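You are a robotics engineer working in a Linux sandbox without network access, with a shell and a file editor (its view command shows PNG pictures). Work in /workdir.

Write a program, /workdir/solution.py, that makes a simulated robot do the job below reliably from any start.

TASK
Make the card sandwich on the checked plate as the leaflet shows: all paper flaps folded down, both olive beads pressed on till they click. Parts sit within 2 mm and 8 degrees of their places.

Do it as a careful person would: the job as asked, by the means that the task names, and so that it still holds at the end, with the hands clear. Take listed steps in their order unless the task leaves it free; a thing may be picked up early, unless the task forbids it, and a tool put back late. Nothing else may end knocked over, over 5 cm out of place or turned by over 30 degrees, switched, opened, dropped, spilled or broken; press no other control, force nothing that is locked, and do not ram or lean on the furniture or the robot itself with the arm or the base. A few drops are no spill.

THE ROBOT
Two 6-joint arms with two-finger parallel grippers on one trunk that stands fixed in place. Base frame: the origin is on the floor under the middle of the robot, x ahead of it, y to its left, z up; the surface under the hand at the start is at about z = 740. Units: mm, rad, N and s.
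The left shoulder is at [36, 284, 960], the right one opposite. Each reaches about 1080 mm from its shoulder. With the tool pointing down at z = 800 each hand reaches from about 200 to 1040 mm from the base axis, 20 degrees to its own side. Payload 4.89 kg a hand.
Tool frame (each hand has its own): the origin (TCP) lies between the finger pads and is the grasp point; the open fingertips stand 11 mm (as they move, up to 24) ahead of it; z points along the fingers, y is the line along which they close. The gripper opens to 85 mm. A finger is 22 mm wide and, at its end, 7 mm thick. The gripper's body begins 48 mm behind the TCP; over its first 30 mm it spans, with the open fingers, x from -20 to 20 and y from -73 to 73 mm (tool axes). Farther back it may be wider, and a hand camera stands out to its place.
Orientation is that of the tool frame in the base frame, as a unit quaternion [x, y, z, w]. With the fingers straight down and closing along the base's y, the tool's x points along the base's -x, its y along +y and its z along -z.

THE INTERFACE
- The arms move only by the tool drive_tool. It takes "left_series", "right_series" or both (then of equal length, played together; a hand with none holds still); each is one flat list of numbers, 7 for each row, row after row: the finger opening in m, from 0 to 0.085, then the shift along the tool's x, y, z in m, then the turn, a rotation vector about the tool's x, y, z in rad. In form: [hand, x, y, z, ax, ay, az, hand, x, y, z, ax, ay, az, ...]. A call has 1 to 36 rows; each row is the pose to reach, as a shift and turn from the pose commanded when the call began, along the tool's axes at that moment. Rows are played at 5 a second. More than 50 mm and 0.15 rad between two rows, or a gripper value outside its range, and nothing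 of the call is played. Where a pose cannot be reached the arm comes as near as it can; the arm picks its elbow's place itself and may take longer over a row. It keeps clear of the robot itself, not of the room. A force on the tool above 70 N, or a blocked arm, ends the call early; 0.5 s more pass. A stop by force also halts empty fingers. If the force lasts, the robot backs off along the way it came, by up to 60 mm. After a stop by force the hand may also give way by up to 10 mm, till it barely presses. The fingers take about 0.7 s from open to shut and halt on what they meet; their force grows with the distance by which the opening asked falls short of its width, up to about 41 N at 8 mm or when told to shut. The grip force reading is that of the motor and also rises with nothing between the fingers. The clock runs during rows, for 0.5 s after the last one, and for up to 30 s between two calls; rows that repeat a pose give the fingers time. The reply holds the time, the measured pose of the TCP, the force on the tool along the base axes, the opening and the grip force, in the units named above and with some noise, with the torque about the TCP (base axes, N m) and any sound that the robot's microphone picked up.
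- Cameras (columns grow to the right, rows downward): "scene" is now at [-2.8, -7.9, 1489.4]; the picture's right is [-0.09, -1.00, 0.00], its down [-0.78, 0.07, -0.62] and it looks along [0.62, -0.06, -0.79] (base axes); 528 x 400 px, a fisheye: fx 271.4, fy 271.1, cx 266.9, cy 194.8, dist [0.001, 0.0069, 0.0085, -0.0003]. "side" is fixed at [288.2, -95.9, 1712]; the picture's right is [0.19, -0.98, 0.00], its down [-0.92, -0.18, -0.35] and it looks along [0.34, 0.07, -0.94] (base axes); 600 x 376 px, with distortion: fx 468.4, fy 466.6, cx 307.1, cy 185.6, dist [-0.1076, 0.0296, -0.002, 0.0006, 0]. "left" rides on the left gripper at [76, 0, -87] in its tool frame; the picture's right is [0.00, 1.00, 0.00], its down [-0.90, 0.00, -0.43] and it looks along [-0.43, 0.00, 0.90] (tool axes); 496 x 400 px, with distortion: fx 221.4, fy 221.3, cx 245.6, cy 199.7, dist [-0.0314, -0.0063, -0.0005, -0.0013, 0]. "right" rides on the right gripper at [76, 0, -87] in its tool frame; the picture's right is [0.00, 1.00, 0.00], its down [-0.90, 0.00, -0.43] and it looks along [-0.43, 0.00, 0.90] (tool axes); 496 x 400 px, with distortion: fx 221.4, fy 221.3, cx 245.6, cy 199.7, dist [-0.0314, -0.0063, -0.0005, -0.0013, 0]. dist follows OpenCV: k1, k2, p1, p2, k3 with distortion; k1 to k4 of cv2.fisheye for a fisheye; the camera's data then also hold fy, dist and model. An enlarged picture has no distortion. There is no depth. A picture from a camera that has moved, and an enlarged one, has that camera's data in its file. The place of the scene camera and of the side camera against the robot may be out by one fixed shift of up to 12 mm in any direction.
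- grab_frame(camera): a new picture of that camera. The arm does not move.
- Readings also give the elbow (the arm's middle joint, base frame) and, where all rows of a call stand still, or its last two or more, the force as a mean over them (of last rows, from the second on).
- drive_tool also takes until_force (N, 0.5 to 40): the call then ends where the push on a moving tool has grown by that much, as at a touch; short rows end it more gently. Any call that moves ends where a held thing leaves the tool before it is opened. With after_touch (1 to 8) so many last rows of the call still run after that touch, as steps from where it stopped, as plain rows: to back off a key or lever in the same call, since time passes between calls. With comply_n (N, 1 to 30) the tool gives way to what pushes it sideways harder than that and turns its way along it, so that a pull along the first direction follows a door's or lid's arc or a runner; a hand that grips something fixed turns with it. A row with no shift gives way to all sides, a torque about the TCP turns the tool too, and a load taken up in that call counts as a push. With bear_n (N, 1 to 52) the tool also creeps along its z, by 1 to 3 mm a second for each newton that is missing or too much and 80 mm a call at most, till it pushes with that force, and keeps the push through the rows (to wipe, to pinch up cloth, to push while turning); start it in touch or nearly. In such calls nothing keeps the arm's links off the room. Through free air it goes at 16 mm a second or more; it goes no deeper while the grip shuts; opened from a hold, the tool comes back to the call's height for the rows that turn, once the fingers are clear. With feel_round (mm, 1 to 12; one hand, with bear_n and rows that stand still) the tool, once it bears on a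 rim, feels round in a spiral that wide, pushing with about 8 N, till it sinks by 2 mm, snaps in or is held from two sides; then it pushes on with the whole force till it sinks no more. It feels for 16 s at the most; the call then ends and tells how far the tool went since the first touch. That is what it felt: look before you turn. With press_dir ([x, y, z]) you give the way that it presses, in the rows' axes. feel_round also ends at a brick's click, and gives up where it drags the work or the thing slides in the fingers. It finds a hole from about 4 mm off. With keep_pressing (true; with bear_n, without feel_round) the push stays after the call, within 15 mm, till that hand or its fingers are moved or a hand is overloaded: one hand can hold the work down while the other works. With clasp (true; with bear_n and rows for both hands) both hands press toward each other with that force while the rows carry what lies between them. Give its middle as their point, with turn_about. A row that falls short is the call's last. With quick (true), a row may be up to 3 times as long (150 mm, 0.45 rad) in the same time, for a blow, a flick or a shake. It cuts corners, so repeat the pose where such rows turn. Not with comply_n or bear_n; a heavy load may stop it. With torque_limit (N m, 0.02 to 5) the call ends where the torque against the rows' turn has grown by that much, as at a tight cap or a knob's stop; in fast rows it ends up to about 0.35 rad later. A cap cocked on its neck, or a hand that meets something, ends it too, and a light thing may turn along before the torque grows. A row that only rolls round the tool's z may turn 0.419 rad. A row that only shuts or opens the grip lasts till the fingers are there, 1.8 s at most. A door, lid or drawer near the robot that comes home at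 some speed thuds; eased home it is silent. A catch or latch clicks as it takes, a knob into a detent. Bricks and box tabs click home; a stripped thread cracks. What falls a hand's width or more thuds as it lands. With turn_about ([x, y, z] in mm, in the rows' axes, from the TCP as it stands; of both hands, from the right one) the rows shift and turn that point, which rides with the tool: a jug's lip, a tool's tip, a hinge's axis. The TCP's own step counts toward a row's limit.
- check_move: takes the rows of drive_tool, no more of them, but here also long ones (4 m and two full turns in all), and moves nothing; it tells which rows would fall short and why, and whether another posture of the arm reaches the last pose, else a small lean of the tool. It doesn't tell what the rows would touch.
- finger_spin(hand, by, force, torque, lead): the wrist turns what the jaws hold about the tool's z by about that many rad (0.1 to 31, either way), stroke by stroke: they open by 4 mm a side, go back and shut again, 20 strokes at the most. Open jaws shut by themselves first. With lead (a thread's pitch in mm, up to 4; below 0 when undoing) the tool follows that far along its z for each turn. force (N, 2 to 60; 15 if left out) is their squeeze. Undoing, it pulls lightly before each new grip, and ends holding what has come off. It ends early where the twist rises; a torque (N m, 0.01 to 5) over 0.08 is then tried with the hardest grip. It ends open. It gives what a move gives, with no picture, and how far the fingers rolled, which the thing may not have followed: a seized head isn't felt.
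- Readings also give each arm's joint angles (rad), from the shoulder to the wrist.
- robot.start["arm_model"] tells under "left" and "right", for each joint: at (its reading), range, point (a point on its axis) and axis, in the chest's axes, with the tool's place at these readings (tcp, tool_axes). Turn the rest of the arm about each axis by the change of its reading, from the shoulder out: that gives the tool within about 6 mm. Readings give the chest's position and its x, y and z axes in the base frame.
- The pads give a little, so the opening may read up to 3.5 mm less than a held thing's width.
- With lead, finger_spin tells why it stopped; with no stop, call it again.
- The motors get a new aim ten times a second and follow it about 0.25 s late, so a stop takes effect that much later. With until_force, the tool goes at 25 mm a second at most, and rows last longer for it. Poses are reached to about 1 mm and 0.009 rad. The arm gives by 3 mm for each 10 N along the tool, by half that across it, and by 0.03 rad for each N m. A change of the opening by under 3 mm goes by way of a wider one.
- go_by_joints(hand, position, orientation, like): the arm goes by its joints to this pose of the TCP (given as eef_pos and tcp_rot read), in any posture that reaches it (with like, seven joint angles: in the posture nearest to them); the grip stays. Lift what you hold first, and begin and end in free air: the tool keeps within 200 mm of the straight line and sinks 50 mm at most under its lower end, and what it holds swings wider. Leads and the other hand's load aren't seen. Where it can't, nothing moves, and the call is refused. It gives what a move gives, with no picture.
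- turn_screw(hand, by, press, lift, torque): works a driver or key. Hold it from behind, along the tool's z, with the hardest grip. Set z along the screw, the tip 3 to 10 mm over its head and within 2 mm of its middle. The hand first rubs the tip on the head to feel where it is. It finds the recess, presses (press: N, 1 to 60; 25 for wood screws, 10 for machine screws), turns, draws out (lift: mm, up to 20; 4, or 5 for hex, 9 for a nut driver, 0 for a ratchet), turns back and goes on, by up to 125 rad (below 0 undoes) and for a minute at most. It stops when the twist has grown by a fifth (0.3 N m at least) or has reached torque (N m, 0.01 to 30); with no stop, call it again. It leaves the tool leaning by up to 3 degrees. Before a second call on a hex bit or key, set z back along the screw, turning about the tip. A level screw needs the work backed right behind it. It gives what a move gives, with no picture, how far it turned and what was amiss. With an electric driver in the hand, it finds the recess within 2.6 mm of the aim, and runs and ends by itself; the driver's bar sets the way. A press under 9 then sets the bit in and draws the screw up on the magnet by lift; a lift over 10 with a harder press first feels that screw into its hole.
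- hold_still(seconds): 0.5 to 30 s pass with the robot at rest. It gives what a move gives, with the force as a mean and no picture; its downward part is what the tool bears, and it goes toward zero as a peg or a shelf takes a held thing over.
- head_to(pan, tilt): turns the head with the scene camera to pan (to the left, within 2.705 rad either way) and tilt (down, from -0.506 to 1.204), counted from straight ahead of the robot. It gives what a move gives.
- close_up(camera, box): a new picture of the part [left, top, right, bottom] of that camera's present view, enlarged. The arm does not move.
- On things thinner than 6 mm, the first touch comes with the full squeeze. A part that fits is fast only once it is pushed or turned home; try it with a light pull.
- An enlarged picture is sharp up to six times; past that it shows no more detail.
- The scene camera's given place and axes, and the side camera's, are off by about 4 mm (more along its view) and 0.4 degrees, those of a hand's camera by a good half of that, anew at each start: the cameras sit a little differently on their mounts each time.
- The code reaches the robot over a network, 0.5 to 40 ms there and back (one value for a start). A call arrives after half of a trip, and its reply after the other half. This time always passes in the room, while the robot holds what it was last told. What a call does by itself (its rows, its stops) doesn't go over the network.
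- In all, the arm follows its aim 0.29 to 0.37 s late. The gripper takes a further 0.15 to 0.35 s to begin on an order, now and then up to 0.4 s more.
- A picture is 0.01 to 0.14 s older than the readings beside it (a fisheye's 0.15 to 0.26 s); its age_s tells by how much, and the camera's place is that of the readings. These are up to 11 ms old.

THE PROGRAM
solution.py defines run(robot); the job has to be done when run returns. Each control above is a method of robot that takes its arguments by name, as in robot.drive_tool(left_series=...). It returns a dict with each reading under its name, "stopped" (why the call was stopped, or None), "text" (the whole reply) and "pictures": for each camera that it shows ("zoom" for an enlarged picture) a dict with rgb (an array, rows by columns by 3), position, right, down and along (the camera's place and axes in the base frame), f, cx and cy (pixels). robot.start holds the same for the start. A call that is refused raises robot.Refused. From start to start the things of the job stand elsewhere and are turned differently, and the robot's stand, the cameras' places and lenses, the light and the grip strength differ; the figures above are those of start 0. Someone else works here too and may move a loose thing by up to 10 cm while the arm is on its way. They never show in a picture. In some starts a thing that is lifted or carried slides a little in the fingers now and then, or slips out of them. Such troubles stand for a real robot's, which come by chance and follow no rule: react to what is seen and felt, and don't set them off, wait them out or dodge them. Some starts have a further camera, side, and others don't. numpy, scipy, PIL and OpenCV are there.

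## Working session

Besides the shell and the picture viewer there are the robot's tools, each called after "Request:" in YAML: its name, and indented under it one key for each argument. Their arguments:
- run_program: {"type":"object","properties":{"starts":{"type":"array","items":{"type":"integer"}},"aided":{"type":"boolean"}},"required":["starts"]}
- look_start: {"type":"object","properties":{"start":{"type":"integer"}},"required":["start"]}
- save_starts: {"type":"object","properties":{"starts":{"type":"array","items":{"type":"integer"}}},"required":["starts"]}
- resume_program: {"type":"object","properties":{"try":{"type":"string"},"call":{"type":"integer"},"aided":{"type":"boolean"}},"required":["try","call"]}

Start 0 reads:
clock: 0.0
left_eef_pos: [523.2, 201.3, 1088.9]
left_tcp_rot: [0.0, 1.0, 0.0, 0.0]
left_force: [-0.2, -0.4, -0.8]
left_ft_torque: [0.01, 0.01, 0.02]
left_opening: 85.1
left_grasp_force: 0.0
left_joint angles: [0.176, 0.014, 0.0, 1.695, 1.709, 1.571, 0.176]
left_elbow: [65.1, 412.7, 1384.3]
right_eef_pos: [545.5, -317.6, 994.8]
right_tcp_rot: [0.0, 1.0, 0.0, 0.0]
right_force: [0.2, 0.8, 0.3]
right_ft_torque: [-0.02, -0.02, -0.03]
right_opening: 85.2
right_grasp_force: 0.1
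right_joint angles: [-0.066, 0.035, 0.0, 1.923, 1.957, 1.571, -0.066]
right_elbow: [78.2, -412.0, 1385.6]
chest position: [0.0, 0.1, 960.0]
chest axes: [[1.0, 0.0004, 0.0], [-0.0004, 1.0, 0.0], [0.0, 0.0, 1.0]]
head pan, tilt: [-0.094, 0.904]
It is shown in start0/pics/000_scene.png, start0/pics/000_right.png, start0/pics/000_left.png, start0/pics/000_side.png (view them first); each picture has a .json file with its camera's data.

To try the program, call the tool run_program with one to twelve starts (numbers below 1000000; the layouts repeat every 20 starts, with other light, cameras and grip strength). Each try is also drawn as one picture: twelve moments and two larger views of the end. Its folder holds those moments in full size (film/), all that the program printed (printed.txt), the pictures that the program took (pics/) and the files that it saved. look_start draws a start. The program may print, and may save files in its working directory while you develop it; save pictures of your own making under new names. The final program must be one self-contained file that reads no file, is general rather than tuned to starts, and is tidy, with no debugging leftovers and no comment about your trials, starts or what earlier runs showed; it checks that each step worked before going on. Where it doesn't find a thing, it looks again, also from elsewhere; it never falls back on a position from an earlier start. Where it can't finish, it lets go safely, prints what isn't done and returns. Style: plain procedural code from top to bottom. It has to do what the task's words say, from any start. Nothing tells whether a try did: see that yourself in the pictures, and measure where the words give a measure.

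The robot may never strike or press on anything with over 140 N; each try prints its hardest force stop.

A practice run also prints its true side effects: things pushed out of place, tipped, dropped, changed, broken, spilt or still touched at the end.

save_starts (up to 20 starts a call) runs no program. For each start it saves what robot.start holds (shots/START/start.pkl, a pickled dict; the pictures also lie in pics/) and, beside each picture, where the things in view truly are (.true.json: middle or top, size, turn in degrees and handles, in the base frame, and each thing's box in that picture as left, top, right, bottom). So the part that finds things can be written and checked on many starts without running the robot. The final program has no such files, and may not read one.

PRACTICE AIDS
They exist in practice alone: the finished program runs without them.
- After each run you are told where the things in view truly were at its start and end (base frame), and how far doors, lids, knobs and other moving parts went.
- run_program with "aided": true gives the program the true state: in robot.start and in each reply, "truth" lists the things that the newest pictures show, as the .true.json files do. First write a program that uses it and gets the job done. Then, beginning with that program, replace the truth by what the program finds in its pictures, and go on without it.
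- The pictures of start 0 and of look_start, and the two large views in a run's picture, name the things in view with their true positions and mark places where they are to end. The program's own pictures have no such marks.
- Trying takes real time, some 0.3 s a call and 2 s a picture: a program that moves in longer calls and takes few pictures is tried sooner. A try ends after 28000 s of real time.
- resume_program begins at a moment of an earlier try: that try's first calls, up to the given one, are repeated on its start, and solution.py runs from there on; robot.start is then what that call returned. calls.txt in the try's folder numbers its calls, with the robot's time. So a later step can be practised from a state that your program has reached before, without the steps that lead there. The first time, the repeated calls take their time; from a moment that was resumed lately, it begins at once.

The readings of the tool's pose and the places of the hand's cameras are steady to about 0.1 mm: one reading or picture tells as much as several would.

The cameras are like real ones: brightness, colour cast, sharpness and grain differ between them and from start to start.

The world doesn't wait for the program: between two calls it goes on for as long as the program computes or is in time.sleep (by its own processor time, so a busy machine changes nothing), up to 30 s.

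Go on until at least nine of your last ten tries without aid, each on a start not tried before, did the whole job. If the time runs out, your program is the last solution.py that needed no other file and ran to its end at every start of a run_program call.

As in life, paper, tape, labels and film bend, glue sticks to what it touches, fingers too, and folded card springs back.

```bash
cd /workdir; ls -laR . | head -50; cat start0/pics/*.json
```

```text
.:
total 16
drwxr-xr-x  4 agent agent 4096 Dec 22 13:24 .
drwxr-xr-x 22 root  root  4096 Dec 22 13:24 ..
drwxr-xr-x  2 agent agent 4096 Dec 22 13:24 pics
drwxr-xr-x  3 agent agent 4096 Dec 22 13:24 start0

./pics:
total 8
drwxr-xr-x 2 agent agent 4096 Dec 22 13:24 .
drwxr-xr-x 4 agent agent 4096 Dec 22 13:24 ..

./start0:
total 12
drwxr-xr-x 3 agent agent 4096 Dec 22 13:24 .
drwxr-xr-x 4 agent agent 4096 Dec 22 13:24 ..
drwxr-xr-x 2 agent agent 4096 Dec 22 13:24 pics

./start0/pics:
total 1156
drwxr-xr-x 2 agent agent   4096 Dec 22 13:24 .
drwxr-xr-x 3 agent agent   4096 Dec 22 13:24 ..
-rw-r--r-- 1 agent agent    274 Jan  1  1970 000_left.json
-rw-r--r-- 1 agent agent 286026 Jan  1  1970 000_left.png
-rw-r--r-- 1 agent agent    273 Jan  1  1970 000_right.json
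-rw-r--r-- 1 agent agent 263779 Jan  1  1970 000_right.png
-rw-r--r-- 1 agent agent    268 Jan  1  1970 000_scene.json
-rw-r--r-- 1 agent agent 293249 Jan  1  1970 000_scene.png
-rw-r--r-- 1 agent agent    274 Jan  1  1970 000_side.json
-rw-r--r-- 1 agent agent 310578 Jan  1  1970 000_side.png
{"position": [447.6, 201.3, 1175.2], "right": [0.0007, 1.0, 0.0001], "down": [0.9027, -0.0007, 0.4303], "along": [0.4303, -0.0003, -0.9027], "f": 221.4, "cx": 245.6, "cy": 199.7, "fy": 221.3, "dist": [-0.0314, -0.0063, -0.0005, -0.0013, 0], "model": "radial", "age_s": 0.09}{"position": [470.0, -317.5, 1081.4], "right": [0.0009, 1.0, 0.0], "down": [0.9025, -0.0008, 0.4306], "along": [0.4306, -0.0002, -0.9025], "f": 221.4, "cx": 245.6, "cy": 199.7, "fy": 221.3, "dist": [-0.0314, -0.0063, -0.0005, -0.0013, 0], "model": "radial", "age_s": 0.089}{"position": [-2.8, -7.9, 1489.4], "right": [-0.0937, -0.9956, 0.0], "down": [-0.782, 0.0736, -0.6189], "along": [0.6162, -0.058, -0.7854], "f": 271.4, "cx": 266.9, "cy": 194.8, "fy": 271.1, "dist": [0.001, 0.0069, 0.0085, -0.0003], "model": "fisheye", "age_s": 0.174}{"position": [288.2, -95.9, 1712.0], "right": [0.1947, -0.9809, 0.0], "down": [-0.9201, -0.1826, -0.3465], "along": [0.3398, 0.0674, -0.9381], "f": 468.4, "cx": 307.1, "cy": 185.6, "fy": 466.6, "dist": [-0.1076, 0.0296, -0.002, 0.0006, 0], "model": "radial", "age_s": 0.073}
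```

View /workdir/start0/pics/000_scene.png

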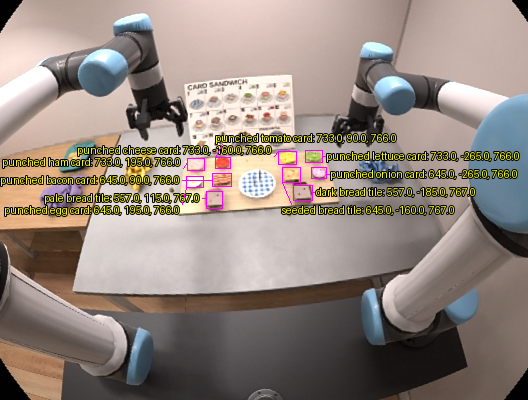

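View /workdir/start0/pics/000_right.png

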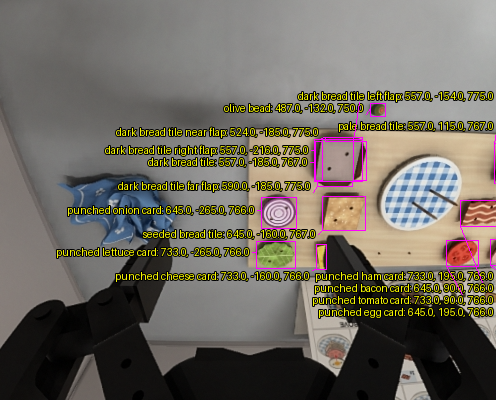

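View /workdir/start0/pics/000_left.png

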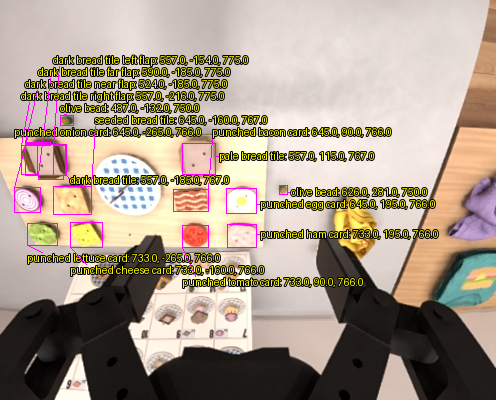

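View /workdir/start0/pics/000_side.png

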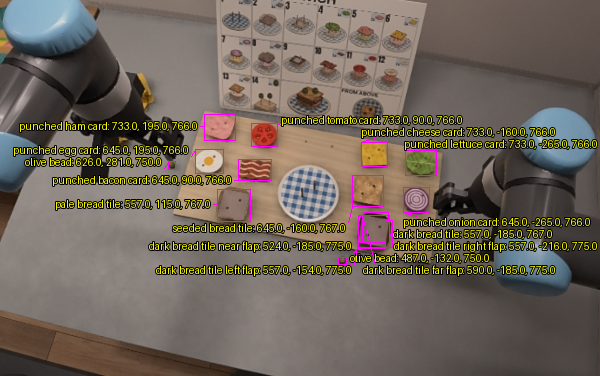

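Request:
save_starts:
  starts: [0,1,2,3,4,5,6,7,8,9,10,11,12,13,14,15,16,17,18,19]

```text
shots/0: start.pkl, pics/000_scene.true.json, pics/000_right.true.json, pics/000_left.true.json, pics/000_side.true.json
shots/1: start.pkl, pics/000_scene.true.json, pics/000_right.true.json, pics/000_left.true.json, pics/000_side.true.json
shots/2: start.pkl, pics/000_scene.true.json, pics/000_right.true.json, pics/000_left.true.json, pics/000_side.true.json
shots/3: start.pkl, pics/000_scene.true.json, pics/000_right.true.json, pics/000_left.true.json, pics/000_side.true.json
shots/4: start.pkl, pics/000_scene.true.json, pics/000_right.true.json, pics/000_left.true.json, pics/000_side.true.json
shots/5: start.pkl, pics/000_scene.true.json, pics/000_right.true.json, pics/000_left.true.json, pics/000_side.true.json
shots/6: start.pkl, pics/000_scene.true.json, pics/000_right.true.json, pics/000_left.true.json, pics/000_side.true.json
shots/7: start.pkl, pics/000_scene.true.json, pics/000_right.true.json, pics/000_left.true.json, pics/000_side.true.json
shots/8: start.pkl, pics/000_scene.true.json, pics/000_right.true.json, pics/000_left.true.json, pics/000_side.true.json
shots/9: start.pkl, pics/000_scene.true.json, pics/000_right.true.json, pics/000_left.true.json, pics/000_side.true.json
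shots/10: start.pkl, pics/000_scene.true.json, pics/000_right.true.json, pics/000_left.true.json, pics/000_side.true.json
shots/11: start.pkl, pics/000_scene.true.json, pics/000_right.true.json, pics/000_left.true.json, pics/000_side.true.json
shots/12: start.pkl, pics/000_scene.true.json, pics/000_right.true.json, pics/000_left.true.json, pics/000_side.true.json
shots/13: start.pkl, pics/000_scene.true.json, pics/000_right.true.json, pics/000_left.true.json, pics/000_side.true.json
shots/14: start.pkl, pics/000_scene.true.json, pics/000_right.true.json, pics/000_left.true.json, pics/000_side.true.json
shots/15: start.pkl, pics/000_scene.true.json, pics/000_right.true.json, pics/000_left.true.json, pics/000_side.true.json
shots/16: start.pkl, pics/000_scene.true.json, pics/000_right.true.json, pics/000_left.true.json, pics/000_side.true.json
shots/17: start.pkl, pics/000_scene.true.json, pics/000_right.true.json, pics/000_left.true.json, pics/000_side.true.json
shots/18: start.pkl, pics/000_scene.true.json, pics/000_right.true.json, pics/000_left.true.json, pics/000_side.true.json
shots/19: start.pkl, pics/000_scene.true.json, pics/000_right.true.json, pics/000_left.true.json, pics/000_side.true.json
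```

```bash
cd /workdir; ls -R shots | head -40; nproc; free -g; python3 -c "import cv2,scipy,numpy,sys;print(cv2.__version__,scipy.__version__,numpy.__version__,sys.version)"; pip list 2>/dev/null
```

```text
shots:
0
1
10
11
12
13
14
15
16
17
18
19
2
3
4
5
6
7
8
9

shots/0:
pics
start.pkl

shots/0/pics:
000_left.json
000_left.png
000_left.true.json
000_right.json
000_right.png
000_right.true.json
000_scene.json
000_scene.png
000_scene.true.json
000_side.json
000_side.png
000_side.true.json

2
               total        used        free      shared  buff/cache   available
Mem:               3           0           3           0           0           3
Swap:              0           0           0
4.12.0 1.16.1 2.3.5 3.13.15 (main, Aug  5 2026, 12:25:43) [GCC 15.3.0]
```

```bash
cd /workdir; cat shots/0/pics/000_side.true.json; echo; python3 -c "
import pickle
s=pickle.load(open('shots/0/start.pkl','rb'))
for k,v in s.items():
    if k=='pictures':
        for c,p in v.items(): print(c,{a:(b if a!='rgb' else b.shape) for a,b in p.items()})
    else: print(k,':',v)
"
```

```text
{"time_s": 0.0, "things": [{"name": "pale bread tile", "centre": [557.0, 115.0, 767.0], "size": [57.0, 60.0, 6.0], "yaw": -90.0, "tilt": 0, "foot_top_z": [764.0, 770.0], "box": [217, 189, 250, 221]}, {"name": "punched lettuce card", "centre": [733.0, -265.0, 766.0], "size": [69.0, 60.0, 3.0], "yaw": -86.0, "tilt": 0, "foot_top_z": [764.0, 767.0], "box": [405, 150, 436, 175]}, {"name": "punched ham card", "centre": [733.0, 195.0, 766.0], "size": [64.0, 57.0, 3.0], "yaw": -96.0, "tilt": 0, "foot_top_z": [764.0, 767.0], "box": [204, 114, 235, 140]}, {"name": "punched cheese card", "centre": [733.0, -160.0, 766.0], "size": [59.0, 59.0, 3.0], "yaw": -82.0, "tilt": 0, "foot_top_z": [764.0, 767.0], "box":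 [361, 142, 387, 166]}, {"name": "punched onion card", "centre": [645.0, -265.0, 766.0], "size": [56.0, 56.0, 3.0], "yaw": -93.0, "tilt": 0, "foot_top_z": [764.0, 767.0], "box": [403, 187, 429, 212]}, {"name": "dark bread tile", "centre": [557.0, -185.0, 767.0], "size": [57.0, 60.0, 6.0], "yaw": -90.0, "tilt": 0, "foot_top_z": [764.0, 770.0], "box": [358, 215, 389, 247]}, {"name": "punched bacon card", "centre": [645.0, 90.0, 766.0], "size": [66.0, 46.0, 3.0], "yaw": -86.0, "tilt": 0, "foot_top_z": [764.0, 767.0], "box": [238, 159, 271, 180]}, {"name": "punched tomato card", "centre": [733.0, 90.0, 766.0], "size": [58.0, 58.0, 3.0], "yaw": -96.0, "tilt": 0, "foot_top_z": [764.0, 767.0], "box": [251, 123, 277, 146]}, {"name": "punched egg card", "centre": [645.0, 195.0, 766.0], "size": [62.0, 56.0, 3.0], "yaw": -82.0, "tilt": 0, "foot_top_z": [764.0, 767.0], "box": [195, 149, 223, 173]}, {"name": "seeded bread tile", "centre": [645.0, -160.0, 767.0], "size": [57.0, 60.0, 6.0], "yaw": -90.0, "tilt": 0, "foot_top_z": [764.0, 770.0], "box": [352, 175, 383, 206]}, {"name": "olive bead", "centre": [626.0, 281.0, 750.0], "size": [16.0, 16.0, 20.0], "yaw": 24.0, "tilt": 0, "foot_top_z": [740.0, 760.0], "box": [168, 161, 175, 169]}, {"name": "olive bead", "centre": [487.0, -132.0, 750.0], "size": [16.0, 16.0, 20.0], "yaw": 170.0, "tilt": 0, "foot_top_z": [740.0, 760.0], "box": [338, 257, 346, 264]}, {"name": "dark bread tile right flap", "centre": [557.0, -216.0, 775.0], "handles": [[557.0, -218.0, 780.0]], "moves": "turns", "axis": [-1.0, 0.0, 0.0], "pivot": [557.0, -214.0, 770.0], "now": 67.0, "shut_open": [180.0, 0.0], "box": [385, 220, 392, 247]}, {"name": "dark bread tile near flap", "centre": [524.0, -185.0, 775.0], "handles": [[521.0, -185.0, 780.0]], "moves": "turns", "axis":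 [0.0, 1.0, 0.0], "pivot": [527.0, -185.0, 770.0], "now": 60.0, "shut_open": [180.0, 0.0], "box": [358, 242, 385, 248]}, {"name": "dark bread tile far flap", "centre": [590.0, -185.0, 775.0], "handles": [[592.0, -185.0, 780.0]], "moves": "turns", "axis": [0.0, -1.0, 0.0], "pivot": [587.0, -185.0, 770.0], "now": 64.0, "shut_open": [180.0, 0.0], "box": [363, 212, 388, 219]}, {"name": "dark bread tile left flap", "centre": [557.0, -154.0, 775.0], "handles": [[557.0, -152.0, 781.0]], "moves": "turns", "axis": [1.0, 0.0, 0.0], "pivot": [557.0, -156.0, 770.0], "now": 70.0, "shut_open": [180.0, 0.0], "box": [358, 216, 362, 241]}]}
stopped : None
text : clock: 0.0
left_eef_pos: [523.2, 201.3, 1088.9]
left_tcp_rot: [0.0, 1.0, 0.0, 0.0]
left_force: [-0.2, -0.4, -0.8]
left_ft_torque: [0.01, 0.01, 0.02]
left_opening: 85.1
left_grasp_force: 0.0
left_joint angles: [0.176, 0.014, 0.0, 1.695, 1.709, 1.571, 0.176]
left_elbow: [65.1, 412.7, 1384.3]
right_eef_pos: [545.5, -317.6, 994.8]
right_tcp_rot: [0.0, 1.0, 0.0, 0.0]
right_force: [0.2, 0.8, 0.3]
right_ft_torque: [-0.02, -0.02, -0.03]
right_opening: 85.2
right_grasp_force: 0.1
right_joint angles: [-0.066, 0.035, 0.0, 1.923, 1.957, 1.571, -0.066]
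right_elbow: [78.2, -412.0, 1385.6]
chest position: [0.0, 0.1, 960.0]
chest axes: [[1.0, 0.0004, 0.0], [-0.0004, 1.0, 0.0], [0.0, 0.0, 1.0]]
head pan, tilt: [-0.094, 0.904]
clock : 0.0
left_eef_pos : [523.2, 201.3, 1088.9]
left_tcp_rot : [0.0, 1.0, 0.0, 0.0]
left_force : [-0.2, -0.4, -0.8]
left_ft_torque : [0.01, 0.01, 0.02]
left_opening : 85.1
left_grasp_force : 0.0
left_joint angles : [0.176, 0.014, 0.0, 1.695, 1.709, 1.571, 0.176]
left_elbow : [65.1, 412.7, 1384.3]
right_eef_pos : [545.5, -317.6, 994.8]
right_tcp_rot : [0.0, 1.0, 0.0, 0.0]
right_force : [0.2, 0.8, 0.3]
right_ft_torque : [-0.02, -0.02, -0.03]
right_opening : 85.2
right_grasp_force : 0.1
right_joint angles : [-0.066, 0.035, 0.0, 1.923, 1.957, 1.571, -0.066]
right_elbow : [78.2, -412.0, 1385.6]
chest position : [0.0, 0.1, 960.0]
chest axes : [[1.0, 0.0004, 0.0], [-0.0004, 1.0, 0.0], [0.0, 0.0, 1.0]]
head pan, tilt : [-0.094, 0.904]
scene {'position': array([  -2.8,   -7.9, 1489.4]), 'right': array([-0.0937, -0.9956,  0.    ]), 'down': array([-0.782 ,  0.0736, -0.6189]), 'along': array([ 0.6162, -0.058 , -0.7854]), 'f': 271.4, 'cx': 266.9, 'cy': 194.8, 'fy': 271.1, 'dist': array([ 0.001 ,  0.0069,  0.0085, -0.0003]), 'model': 'fisheye', 'age_s': 0.174, 'rgb': (400, 528, 3)}
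right {'position': array([ 470. , -317.5, 1081.4]), 'right': array([9.e-04, 1.e+00, 0.e+00]), 'down': array([ 9.025e-01, -8.000e-04,  4.306e-01]), 'along': array([ 4.306e-01, -2.000e-04, -9.025e-01]), 'f': 221.4, 'cx': 245.6, 'cy': 199.7, 'fy': 221.3, 'dist': array([-0.0314, -0.0063, -0.0005, -0.0013,  0.    ]), 'model': 'radial', 'age_s': 0.089, 'rgb': (400, 496, 3)}
left {'position': array([ 447.6,  201.3, 1175.2]), 'right': array([7.e-04, 1.e+00, 1.e-04]), 'down': array([ 9.027e-01, -7.000e-04,  4.303e-01]), 'along': array([ 4.303e-01, -3.000e-04, -9.027e-01]), 'f': 221.4, 'cx': 245.6, 'cy': 199.7, 'fy': 221.3, 'dist': array([-0.0314, -0.0063, -0.0005, -0.0013,  0.    ]), 'model': 'radial', 'age_s': 0.09, 'rgb': (400, 496, 3)}
side {'position': array([ 288.2,  -95.9, 1712. ]), 'right': array([ 0.1947, -0.9809,  0.    ]), 'down': array([-0.9201, -0.1826, -0.3465]), 'along': array([ 0.3398,  0.0674, -0.9381]), 'f': 468.4, 'cx': 307.1, 'cy': 185.6, 'fy': 466.6, 'dist': array([-0.1076,  0.0296, -0.002 ,  0.0006,  0.    ]), 'model': 'radial', 'age_s': 0.073, 'rgb': (376, 600, 3)}
arm_model : {'left': {'at': [0.17663, 0.01466, 0.0, 1.69437, 1.70885, 1.5708, 0.17698], 'range': [[-2.96706, 2.96706], [-1.65806, 1.95477], [0.0, 0.0], [0.03491, 2.86234], [-1.15192, 4.76475], [-2.96706, 2.96706], [-3.05433, 3.05433]], 'point': [[60.0, 420.0, 0.0], [35.7, 284.1, 0.0], [35.7, 284.1, 0.0], [64.9, 412.0, 425.0], [447.1, 343.8, 371.0], [424.8, 218.8, 371.0], [523.2, 201.2, 271.0]], 'axis': [[0.0, 0.0, -1.0], [0.1758, 0.9844, 0.0], [0.0, 0.0, 0.0], [0.1758, 0.9844, 0.0], [-0.1758, -0.9844, 0.0], [0.9844, -0.1758, 0.0], [0.0, 0.0001, 1.0]], 'slides': [False, False, False, False, False, False, False], 'tcp': [523.2, 201.2, 129.0], 'tool_axes': [[-1.0, -0.0004, 0.0], [-0.0004, 1.0, -0.0001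], [0.0, -0.0001, -1.0]]}, 'right': {'at': [-0.06562, 0.03421, 0.0, 1.92318, 1.95739, 1.5708, -0.06597], 'range': [[-2.96706, 2.96706], [-1.65806, 1.95477], [0.0, 0.0], [0.03491, 2.86234], [-1.15192, 4.76475], [-2.96706, 2.96706], [-3.05433, 3.05433]], 'point': [[60.0, -420.0, 0.0], [69.0, -282.3, 0.0], [69.0, -282.3, 0.0], [75.0, -414.0, 424.7], [437.3, -437.8, 277.0], [445.6, -311.0, 277.0], [545.4, -317.6, 177.0]], 'axis': [[0.0, 0.0, 1.0], [0.0655, 0.9979, 0.0], [0.0, 0.0, 0.0], [0.0655, 0.9979, 0.0], [-0.0655, -0.9979, 0.0], [-0.9979, 0.0655, 0.0], [0.0, -0.0001, -1.0]], 'slides': [False, False, False, False, False, False, False], 'tcp': [545.4, -317.6, 34.9], 'tool_axes': [[-1.0, -0.0004, 0.0], [-0.0004, 1.0, -0.0001], [0.0, -0.0001, -1.0]]}}
```

```bash
cd /workdir; mkdir -p dev; python3 -c "
from PIL import Image
for k in range(0,20,9):
    W=Image.new('RGB',(1800,376*3))
    for i in range(k,min(k+9,20)):
        W.paste(Image.open(f'shots/{i}/pics/000_side.png'),(((i-k)%3)*600,((i-k)//3)*376))
    W.save(f'dev/side{k}.png')
"
```

```text
(no output)
```

View /workdir/dev/side0.png

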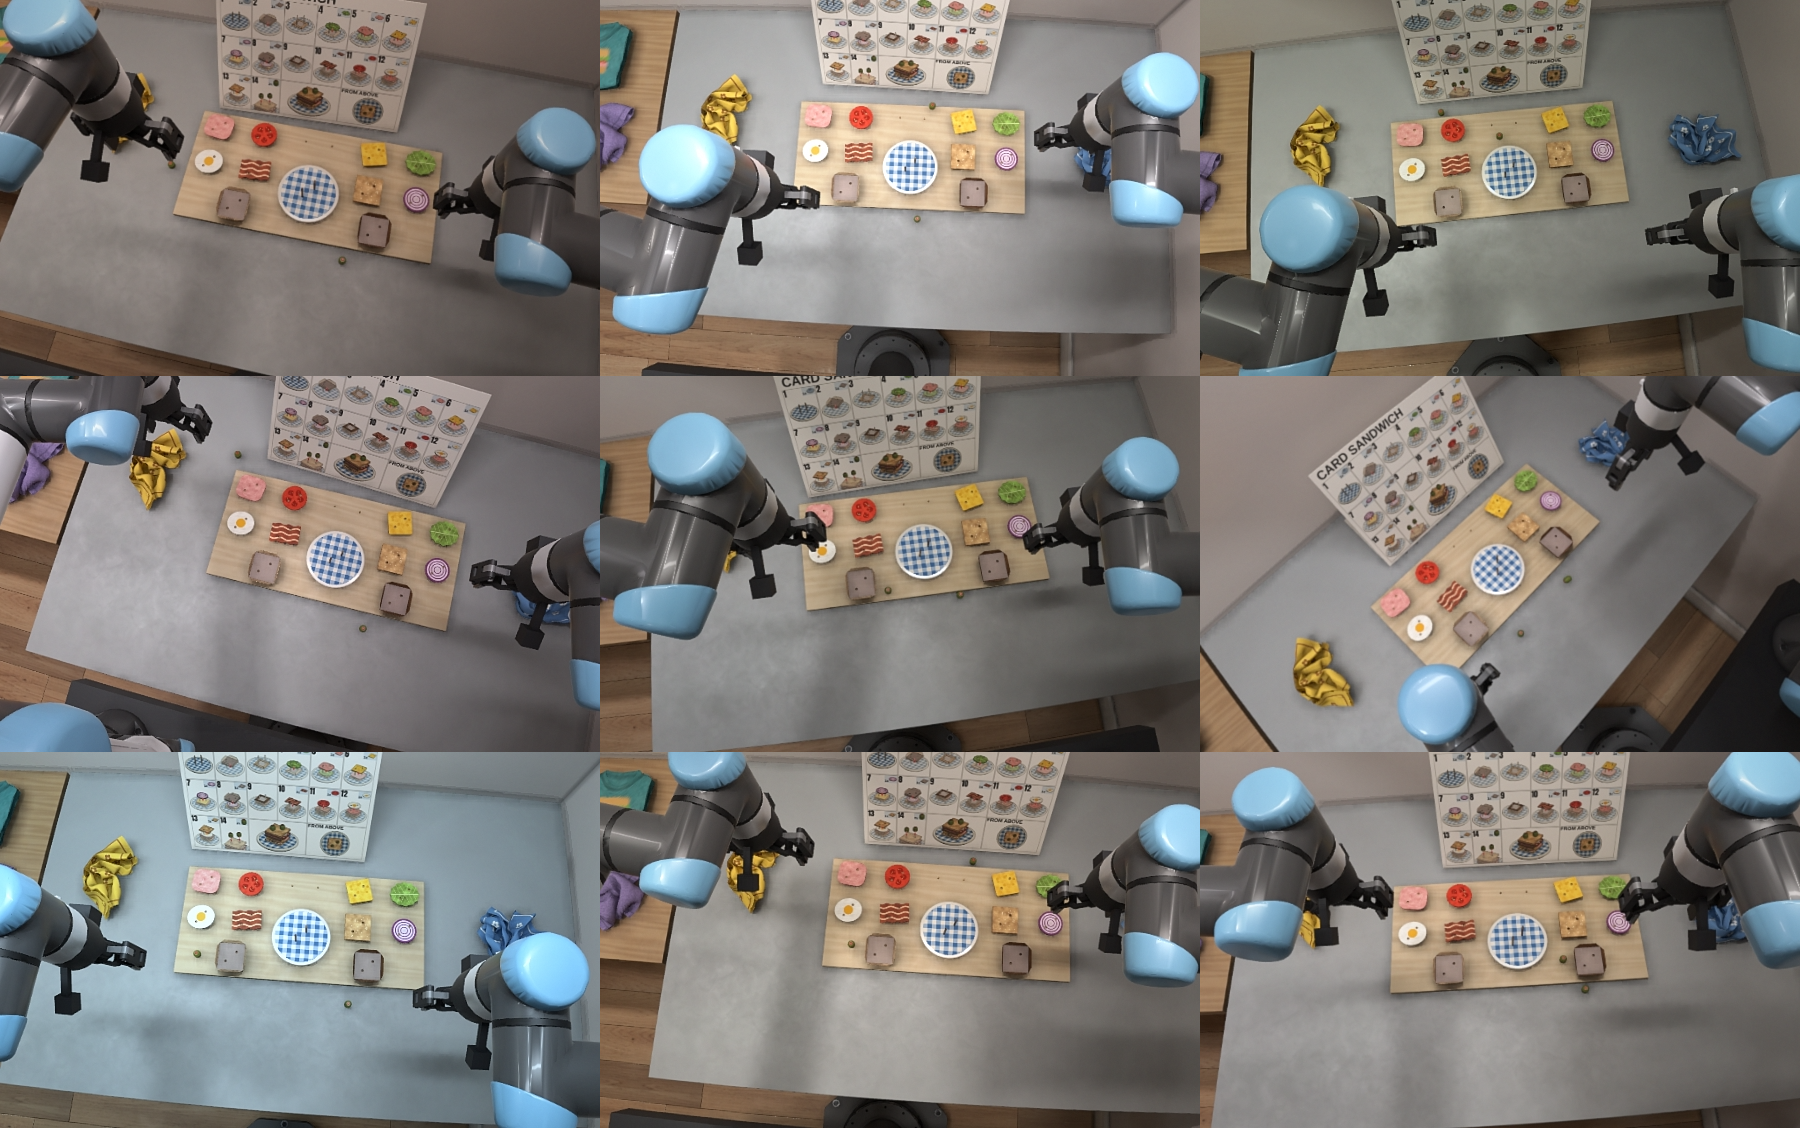

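View /workdir/dev/side9.png

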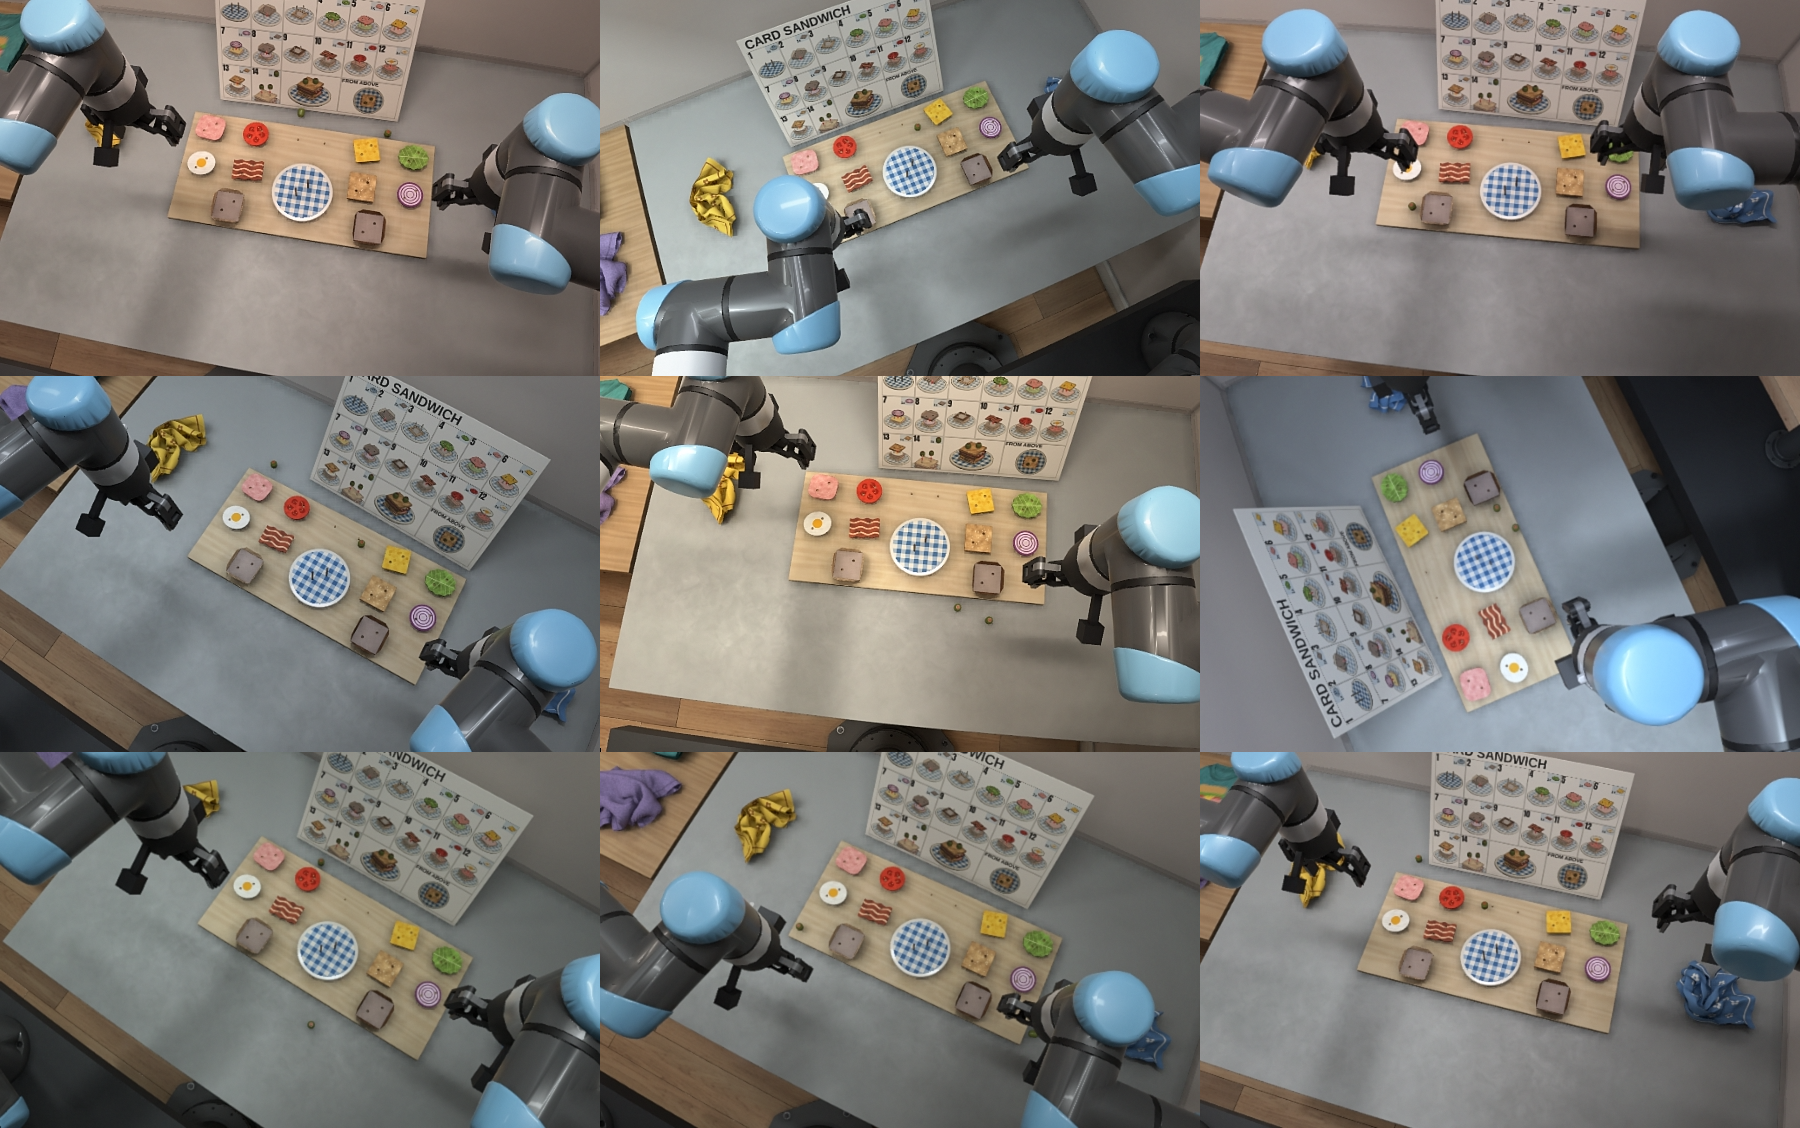

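```bash
cd /workdir; cat > dev/tab.py <<'E'
import json,pickle,glob
for i in range(20):
    T={}
    for f in glob.glob(f'shots/{i}/pics/*.true.json'):
        for t in json.load(open(f))['things']:
            T[(t['name'],tuple(t['centre']))]=t
    s=pickle.load(open(f'shots/{i}/start.pkl','rb'))
    print('==',i,s['left_eef_pos'],s['right_eef_pos'],s['chest position'],s['head pan, tilt'],list(s['pictures']), s['left_tcp_rot'],s['right_tcp_rot'])
    print('; '.join(f"{k[0].replace('punched ','').replace(' card','').replace(' bread tile','')} {k[1][0]:.0f},{k[1][1]:.0f},{k[1][2]:.0f} {t.get('yaw',t.get('now'))} {t.get('tilt') or ''}" for k,t in sorted(T.items())))
E
python3 dev/tab.py
cat > solution.py <<'E'
import numpy as np, pickle
def run(robot):
    r=robot.close_up(camera="scene",box=[178,68,298,158])
    print(r['text'])
    print({k:(v if k!='rgb' else v.shape) for k,v in r['pictures']['zoom'].items()})
    r=robot.close_up(camera="side",box=[210,0,330,75])
    r=robot.close_up(camera="side",box=[310,0,430,75])
    r=robot.close_up(camera="side",box=[210,40,330,115])
    r=robot.close_up(camera="side",box=[300,55,420,130])
    r=robot.close_up(camera="side",box=[250,155,370,230])
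    r=robot.close_up(camera="right",box=[300,120,380,200])
    r=robot.close_up(camera="right",box=[375,150,475,230])
    print(r['text'])
    print({k:(v if k!='rgb' else v.shape) for k,v in r['pictures']['zoom'].items()})
E
```

```text
== 0 [523.2, 201.3, 1088.9] [545.5, -317.6, 994.8] [0.0, 0.1, 960.0] [-0.094, 0.904] ['scene', 'right', 'left', 'side'] [0.0, 1.0, 0.0, 0.0] [0.0, 1.0, 0.0, 0.0]
dark 557,-185,767 -90.0 ; dark far flap 590,-185,775 64.0 ; dark left flap 557,-154,775 70.0 ; dark near flap 524,-185,775 60.0 ; dark right flap 557,-216,775 67.0 ; olive bead 487,-132,750 170.0 ; olive bead 626,281,750 24.0 ; pale 557,115,767 -90.0 ; bacon 645,90,766 -86.0 ; cheese 733,-160,766 -82.0 ; egg 645,195,766 -82.0 ; ham 733,195,766 -96.0 ; lettuce 733,-265,766 -86.0 ; onion 645,-265,766 -93.0 ; tomato 733,90,766 -96.0 ; seeded 645,-160,767 -90.0 
== 1 [534.6, 168.6, 1093.0] [661.4, -314.4, 1027.1] [-0.1, -0.1, 960.1] [-0.106, 0.817] ['scene', 'right', 'left', 'side'] [-0.001, 1.0, 0.0, 0.0] [0.0, 1.0, 0.0, 0.0]
dark 607,-185,767 -90.0 ; dark far flap 640,-185,775 64.0 ; dark left flap 607,-154,775 70.0 ; dark near flap 574,-185,775 60.0 ; dark right flap 607,-216,775 67.0 ; olive bead 542,-57,750 -31.0 ; olive bead 821,-83,762 -173.0 ; pale 607,115,767 -90.0 ; bacon 695,90,766 -86.0 ; cheese 783,-160,766 -82.0 ; egg 695,195,766 -82.0 ; ham 783,195,766 -96.0 ; lettuce 783,-265,766 -86.0 ; onion 695,-265,766 -93.0 ; tomato 783,90,766 -96.0 ; seeded 695,-160,767 -90.0 
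== 2 [548.6, 115.7, 1092.9] [516.1, -343.5, 1058.0] [0.2, 0.0, 959.9] [0.103, 0.826] ['scene', 'right', 'left', 'side'] [0.0, 1.0, 0.0, 0.0] [0.0, 1.0, 0.0, 0.0]
dark 657,-235,767 -90.0 ; dark near flap 624,-235,775 60.0 ; dark right flap 657,-266,775 67.0 ; olive bead 807,-71,762 54.0 ; olive bead 888,67,750 56.0 ; pale 657,65,767 -90.0 ; pale left flap 657,95,775 70.0 ; pale near flap 624,65,775 60.0 ; bacon 745,40,766 -86.0 ; cheese 833,-210,766 -82.0 ; egg 745,145,766 -82.0 ; ham 833,145,766 -96.0 ; lettuce 833,-315,766 -86.0 ; onion 745,-315,766 -93.0 ; tomato 833,40,766 -96.0 ; seeded 745,-210,767 -90.0 
== 3 [667.3, 395.9, 1034.3] [522.5, -202.2, 1068.3] [-0.1, 0.0, 959.8] [-0.031, 1.023] ['scene', 'right', 'left', 'side'] [0.0, 1.0, 0.0, 0.0] [0.0, 1.0, 0.001, -0.001]
dark 507,-85,767 -90.0 ; dark far flap 539,-85,775 64.0 ; dark near flap 474,-85,775 60.0 ; dark right flap 507,-116,775 67.0 ; olive bead 428,-31,750 -145.0 ; olive bead 763,352,750 -122.0 ; pale 507,215,767 -90.0 ; bacon 595,190,766 -86.0 ; cheese 683,-60,766 -82.0 ; egg 595,295,766 -82.0 ; ham 683,295,766 -96.0 ; lettuce 683,-165,766 -86.0 ; onion 595,-165,766 -93.0 ; tomato 683,190,766 -96.0 ; seeded 595,-60,767 -90.0 ; yellow napkin 681,540,763 None 
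== 4 [551.1, 101.4, 1100.4] [527.5, -348.5, 1005.5] [-0.1, -0.0, 960.2] [0.026, 0.834] ['scene', 'right', 'left', 'side'] [0.0, 1.0, 0.0, 0.0] [0.0, 1.0, 0.0, 0.0]
dark 557,-285,767 -90.0 ; dark far flap 590,-285,775 64.0 ; dark left flap 557,-254,775 70.0 ; dark near flap 524,-285,775 60.0 ; dark right flap 557,-316,775 67.0 ; olive bead 506,-203,750 -106.0 ; olive bead 535,-43,762 54.0 ; pale 557,15,767 -90.0 ; bacon 645,-10,766 -86.0 ; cheese 733,-260,766 -82.0 ; egg 645,95,766 -82.0 ; ham 733,95,766 -96.0 ; lettuce 733,-365,766 -86.0 ; onion 645,-365,766 -93.0 ; tomato 733,-10,766 -96.0 ; seeded 645,-260,767 -90.0 
== 5 [532.2, 176.3, 993.3] [593.2, -309.9, 1080.9] [0.1, 0.1, 960.1] [-0.093, 0.951] ['scene', 'right', 'left', 'side'] [0.0, 1.0, 0.0, 0.0] [0.0, 1.0, 0.0, 0.0]
dark 657,-235,767 -90.0 ; olive bead 568,-9,750 -76.0 ; olive bead 575,-186,748 -13.0 90; pale 657,65,767 -90.0 ; pale far flap 689,65,775 64.0 ; pale left flap 657,96,775 70.0 ; pale near flap 624,65,775 60.0 ; pale right flap 657,35,775 67.0 ; bacon 745,40,766 -86.0 ; cheese 833,-210,766 -82.0 ; egg 745,145,766 -82.0 ; ham 833,145,766 -96.0 ; lettuce 833,-315,766 -86.0 ; onion 745,-315,766 -93.0 ; tomato 833,40,766 -96.0 ; seeded 745,-210,767 -90.0 
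== 6 [575.7, 258.0, 1042.8] [546.0, -288.9, 1034.1] [-0.0, -0.1, 960.1] [0.204, 1.026] ['scene', 'right', 'left', 'side'] [0.0, 1.0, 0.0, 0.0] [0.0, 1.0, 0.0, 0.0]
dark 657,-185,767 -90.0 ; dark near flap 624,-185,775 60.0 ; dark right flap 657,-216,775 67.0 ; olive bead 573,-148,750 -47.0 ; olive bead 659,193,762 49.0 ; pale 657,115,767 -90.0 ; pale left flap 657,145,775 70.0 ; pale near flap 624,115,775 60.0 ; bacon 745,90,766 -86.0 ; cheese 833,-160,766 -82.0 ; egg 745,195,766 -82.0 ; ham 833,195,766 -96.0 ; lettuce 833,-265,766 -86.0 ; onion 745,-265,766 -93.0 ; tomato 833,90,766 -96.0 ; seeded 745,-160,767 -90.0 
== 7 [654.0, 186.4, 1039.7] [602.2, -337.0, 1028.5] [-0.1, 0.1, 960.1] [0.066, 0.532] ['scene', 'right', 'left', 'side'] [0.0, 1.0, 0.0, 0.0] [0.0, 1.0, 0.0, 0.0]
dark 557,-285,767 -90.0 ; dark far flap 590,-285,775 64.0 ; dark left flap 557,-254,775 70.0 ; dark near flap 524,-285,775 60.0 ; dark right flap 557,-316,775 67.0 ; olive bead 567,81,762 97.0 ; olive bead 789,-185,750 -112.0 ; pale 557,15,767 -90.0 ; bacon 645,-10,766 -86.0 ; cheese 733,-260,766 -82.0 ; egg 645,95,766 -82.0 ; ham 733,95,766 -96.0 ; lettuce 733,-365,766 -86.0 ; onion 645,-365,766 -93.0 ; tomato 733,-10,766 -96.0 ; seeded 645,-260,767 -90.0 
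== 8 [621.9, 236.5, 1034.0] [564.5, -232.6, 1094.2] [0.3, -0.1, 960.0] [0.417, 1.07] ['scene', 'right', 'left', 'side'] [0.0, 1.0, 0.0, 0.0] [0.0, 1.0, 0.0, 0.0]
dark 607,-185,767 -90.0 ; olive bead 549,-173,750 121.0 ; olive bead 616,-131,762 -80.0 ; pale 607,115,767 -90.0 ; pale far flap 639,115,775 64.0 ; pale left flap 607,145,775 70.0 ; pale near flap 574,115,775 60.0 ; pale right flap 607,84,775 67.0 ; bacon 695,90,766 -86.0 ; cheese 783,-160,766 -82.0 ; egg 695,195,766 -82.0 ; ham 783,195,766 -96.0 ; lettuce 783,-265,766 -86.0 ; onion 695,-265,766 -93.0 ; tomato 783,90,766 -96.0 ; seeded 695,-160,767 -90.0 
== 9 [584.7, 161.6, 1034.6] [552.3, -367.6, 1017.1] [-0.0, -0.0, 960.2] [0.136, 0.834] ['scene', 'right', 'left', 'side'] [0.0, 1.0, 0.0, 0.0] [0.0, 1.0, 0.0, 0.0]
dark 557,-235,767 -90.0 ; dark near flap 524,-235,775 60.0 ; dark right flap 557,-266,775 67.0 ; olive bead 789,-254,750 92.0 ; olive bead 810,-50,749 108.0 112; pale 557,65,767 -90.0 ; pale far flap 589,65,775 64.0 ; pale left flap 557,95,775 70.0 ; bacon 645,40,766 -86.0 ; cheese 733,-210,766 -82.0 ; egg 645,145,766 -82.0 ; ham 733,145,766 -96.0 ; lettuce 733,-315,766 -86.0 ; onion 645,-315,766 -93.0 ; tomato 733,40,766 -96.0 ; seeded 645,-210,767 -90.0 
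== 10 [535.6, 165.2, 1007.6] [524.4, -197.2, 1094.8] [-0.0, 0.0, 960.0] [-0.19, 0.878] ['scene', 'right', 'left', 'side'] [0.0, 1.0, 0.0, 0.0] [0.0, 1.0, 0.001, 0.0]
dark 607,-185,767 -90.0 ; olive bead 636,228,762 -18.0 ; olive bead 765,-97,762 -45.0 ; pale 607,115,767 -90.0 ; pale far flap 639,115,775 64.0 ; pale left flap 607,145,775 70.0 ; pale near flap 574,115,775 60.0 ; pale right flap 607,84,775 67.0 ; bacon 695,90,766 -86.0 ; cheese 783,-160,766 -82.0 ; egg 695,195,766 -82.0 ; ham 783,195,766 -96.0 ; lettuce 783,-265,766 -86.0 ; onion 695,-265,766 -93.0 ; tomato 783,90,766 -96.0 ; seeded 695,-160,767 -90.0 
== 11 [534.5, 169.7, 1049.2] [577.4, -227.9, 1040.6] [-0.2, 0.0, 960.0] [-0.058, 0.841] ['scene', 'right', 'left', 'side'] [0.0, 1.0, 0.0, 0.0] [0.0, 1.0, 0.0, 0.0]
dark 557,-185,767 -90.0 ; dark far flap 589,-185,775 64.0 ; dark near flap 524,-185,775 60.0 ; dark right flap 557,-216,775 67.0 ; olive bead 560,170,762 -178.0 ; olive bead 729,261,750 40.0 ; pale 557,115,767 -90.0 ; pale left flap 557,145,775 70.0 ; bacon 645,90,766 -86.0 ; cheese 733,-160,766 -82.0 ; egg 645,195,766 -82.0 ; ham 733,195,766 -96.0 ; lettuce 733,-265,766 -86.0 ; onion 645,-265,766 -93.0 ; tomato 733,90,766 -96.0 ; seeded 645,-160,767 -90.0 
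== 12 [547.3, 122.8, 1043.1] [560.4, -426.9, 1015.6] [-0.1, -0.0, 959.9] [-0.143, 0.785] ['scene', 'right', 'left', 'side'] [-0.001, 1.0, 0.0, 0.0] [-0.001, 1.0, 0.001, 0.0]
dark 607,-285,767 -90.0 ; dark far flap 640,-285,775 64.0 ; dark near flap 574,-285,775 60.0 ; dark right flap 607,-316,775 67.0 ; olive bead 779,-176,762 -127.0 ; olive bead 861,99,750 -44.0 ; pale 607,15,767 -90.0 ; pale left flap 607,46,775 70.0 ; bacon 695,-10,766 -86.0 ; cheese 783,-260,766 -82.0 ; egg 695,95,766 -82.0 ; ham 783,95,766 -96.0 ; lettuce 783,-365,766 -86.0 ; onion 695,-365,766 -93.0 ; tomato 783,-10,766 -96.0 ; seeded 695,-260,767 -90.0 
== 13 [678.2, 222.0, 1009.6] [498.5, -256.3, 1058.4] [0.0, -0.1, 960.1] [-0.003, 0.806] ['scene', 'right', 'left', 'side'] [0.0, 1.0, 0.0, 0.0] [0.0, 1.0, 0.0, 0.0]
dark 557,-185,767 -90.0 ; dark near flap 524,-185,775 60.0 ; dark right flap 557,-216,775 67.0 ; olive bead 470,-197,750 100.0 ; olive bead 491,-128,750 138.0 ; pale 557,115,767 -90.0 ; pale far flap 589,115,775 64.0 ; pale left flap 557,145,775 70.0 ; bacon 645,90,766 -86.0 ; cheese 733,-160,766 -82.0 ; egg 645,195,766 -82.0 ; ham 733,195,766 -96.0 ; lettuce 733,-265,766 -86.0 ; onion 645,-265,766 -93.0 ; tomato 733,90,766 -96.0 ; seeded 645,-160,767 -90.0 
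== 14 [530.7, 180.6, 1096.2] [608.2, -279.0, 1039.4] [-0.0, -0.0, 960.0] [-0.143, 0.944] ['scene', 'right', 'left', 'side'] [0.0, 1.0, 0.0, 0.0] [0.0, 1.0, 0.0, 0.0]
dark 557,-185,767 -90.0 ; dark far flap 589,-185,775 64.0 ; dark left flap 557,-155,775 70.0 ; dark near flap 524,-185,775 60.0 ; dark right flap 557,-216,775 67.0 ; olive bead 524,-77,762 53.0 ; olive bead 544,-133,762 145.0 ; pale 557,115,767 -90.0 ; bacon 645,90,766 -86.0 ; cheese 733,-160,766 -82.0 ; egg 645,195,766 -82.0 ; ham 733,195,766 -96.0 ; lettuce 733,-265,766 -86.0 ; onion 645,-265,766 -93.0 ; tomato 733,90,766 -96.0 ; seeded 645,-160,767 -90.0 
== 15 [532.5, 175.0, 1094.0] [556.8, -312.7, 1073.8] [0.1, -0.0, 959.9] [0.079, 1.004] ['scene', 'right', 'left', 'side'] [0.0, 1.0, 0.0, 0.0] [0.0, 1.0, 0.0, 0.0]
dark 557,-185,767 -90.0 ; dark far flap 590,-185,775 64.0 ; dark right flap 557,-216,775 67.0 ; olive bead 462,-89,750 -161.0 ; olive bead 791,90,750 142.0 ; pale 557,115,767 -90.0 ; pale left flap 557,146,775 70.0 ; pale near flap 524,115,775 60.0 ; bacon 645,90,766 -86.0 ; cheese 733,-160,766 -82.0 ; egg 645,195,766 -82.0 ; ham 733,195,766 -96.0 ; lettuce 733,-265,766 -86.0 ; onion 645,-265,766 -93.0 ; tomato 733,90,766 -96.0 ; seeded 645,-160,767 -90.0 
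== 16 [539.4, 152.0, 1000.6] [627.6, -273.6, 991.4] [-0.1, -0.0, 960.0] [-0.187, 0.829] ['scene', 'right', 'left', 'side'] [0.0, 1.0, 0.0, 0.0] [0.0, 1.0, 0.0, 0.0]
dark 657,-185,767 -90.0 ; dark far flap 689,-185,775 64.0 ; dark near flap 624,-185,775 60.0 ; dark right flap 657,-216,775 67.0 ; olive bead 643,227,762 -179.0 ; olive bead 649,-334,748 -163.0 90; pale 657,115,767 -90.0 ; pale near flap 624,115,775 60.0 ; bacon 745,90,766 -86.0 ; cheese 833,-160,766 -82.0 ; egg 745,195,766 -82.0 ; ham 833,195,766 -96.0 ; lettuce 833,-265,766 -86.0 ; onion 745,-265,766 -93.0 ; tomato 833,90,766 -96.0 ; seeded 745,-160,767 -90.0 
== 17 [608.3, 240.8, 1004.8] [615.8, -361.8, 1076.8] [0.1, 0.1, 960.0] [0.098, 0.909] ['scene', 'right', 'left', 'side'] [-0.001, 1.0, 0.0, 0.0] [-0.001, 1.0, -0.002, 0.001]
dark 557,-185,767 -90.0 ; olive bead 734,12,762 -136.0 ; olive bead 823,204,750 -99.0 ; pale 557,115,767 -90.0 ; pale far flap 589,115,775 64.0 ; pale left flap 557,146,775 70.0 ; pale near flap 524,115,775 60.0 ; pale right flap 557,84,775 67.0 ; bacon 645,90,766 -86.0 ; cheese 733,-160,766 -82.0 ; egg 645,195,766 -82.0 ; ham 733,195,766 -96.0 ; lettuce 733,-265,766 -86.0 ; onion 645,-265,766 -93.0 ; tomato 733,90,766 -96.0 ; seeded 645,-160,767 -90.0 
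== 18 [539.7, 150.8, 1069.9] [552.3, -318.7, 1036.8] [-0.0, 0.0, 960.0] [0.028, 0.846] ['scene', 'right', 'left', 'side'] [0.0, 1.0, 0.0, 0.0] [0.0, 1.0, 0.0, 0.0]
dark 557,-185,767 -90.0 ; dark far flap 589,-185,775 64.0 ; dark near flap 524,-185,775 60.0 ; dark right flap 557,-216,775 67.0 ; olive bead 488,-186,750 -81.0 ; olive bead 822,200,750 -17.0 ; pale 557,115,767 -90.0 ; pale left flap 557,145,775 70.0 ; bacon 645,90,766 -86.0 ; cheese 733,-160,766 -82.0 ; egg 645,195,766 -82.0 ; ham 733,195,766 -96.0 ; lettuce 733,-265,766 -86.0 ; onion 645,-265,766 -93.0 ; tomato 733,90,766 -96.0 ; seeded 645,-160,767 -90.0 
== 19 [614.1, 351.6, 1098.9] [638.8, -290.6, 1056.3] [0.0, 0.1, 960.0] [-0.445, 1.192] ['scene', 'right', 'left', 'side'] [-0.001, 1.0, 0.0, 0.0] [0.0, 1.0, 0.0, 0.0]
blue napkin 644,-457,764 None ; dark 557,-135,767 -90.0 ; dark far flap 590,-135,775 64.0 ; dark near flap 524,-135,775 60.0 ; dark right flap 557,-166,775 67.0 ; olive bead 461,73,748 63.0 90; olive bead 768,-305,750 -103.0 ; pale 557,165,767 -90.0 ; bacon 645,140,766 -86.0 ; cheese 733,-110,766 -82.0 ; egg 645,245,766 -82.0 ; ham 733,245,766 -96.0 ; lettuce 733,-215,766 -86.0 ; onion 645,-215,766 -93.0 ; tomato 733,140,766 -96.0 ; seeded 645,-110,767 -90.0 
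```

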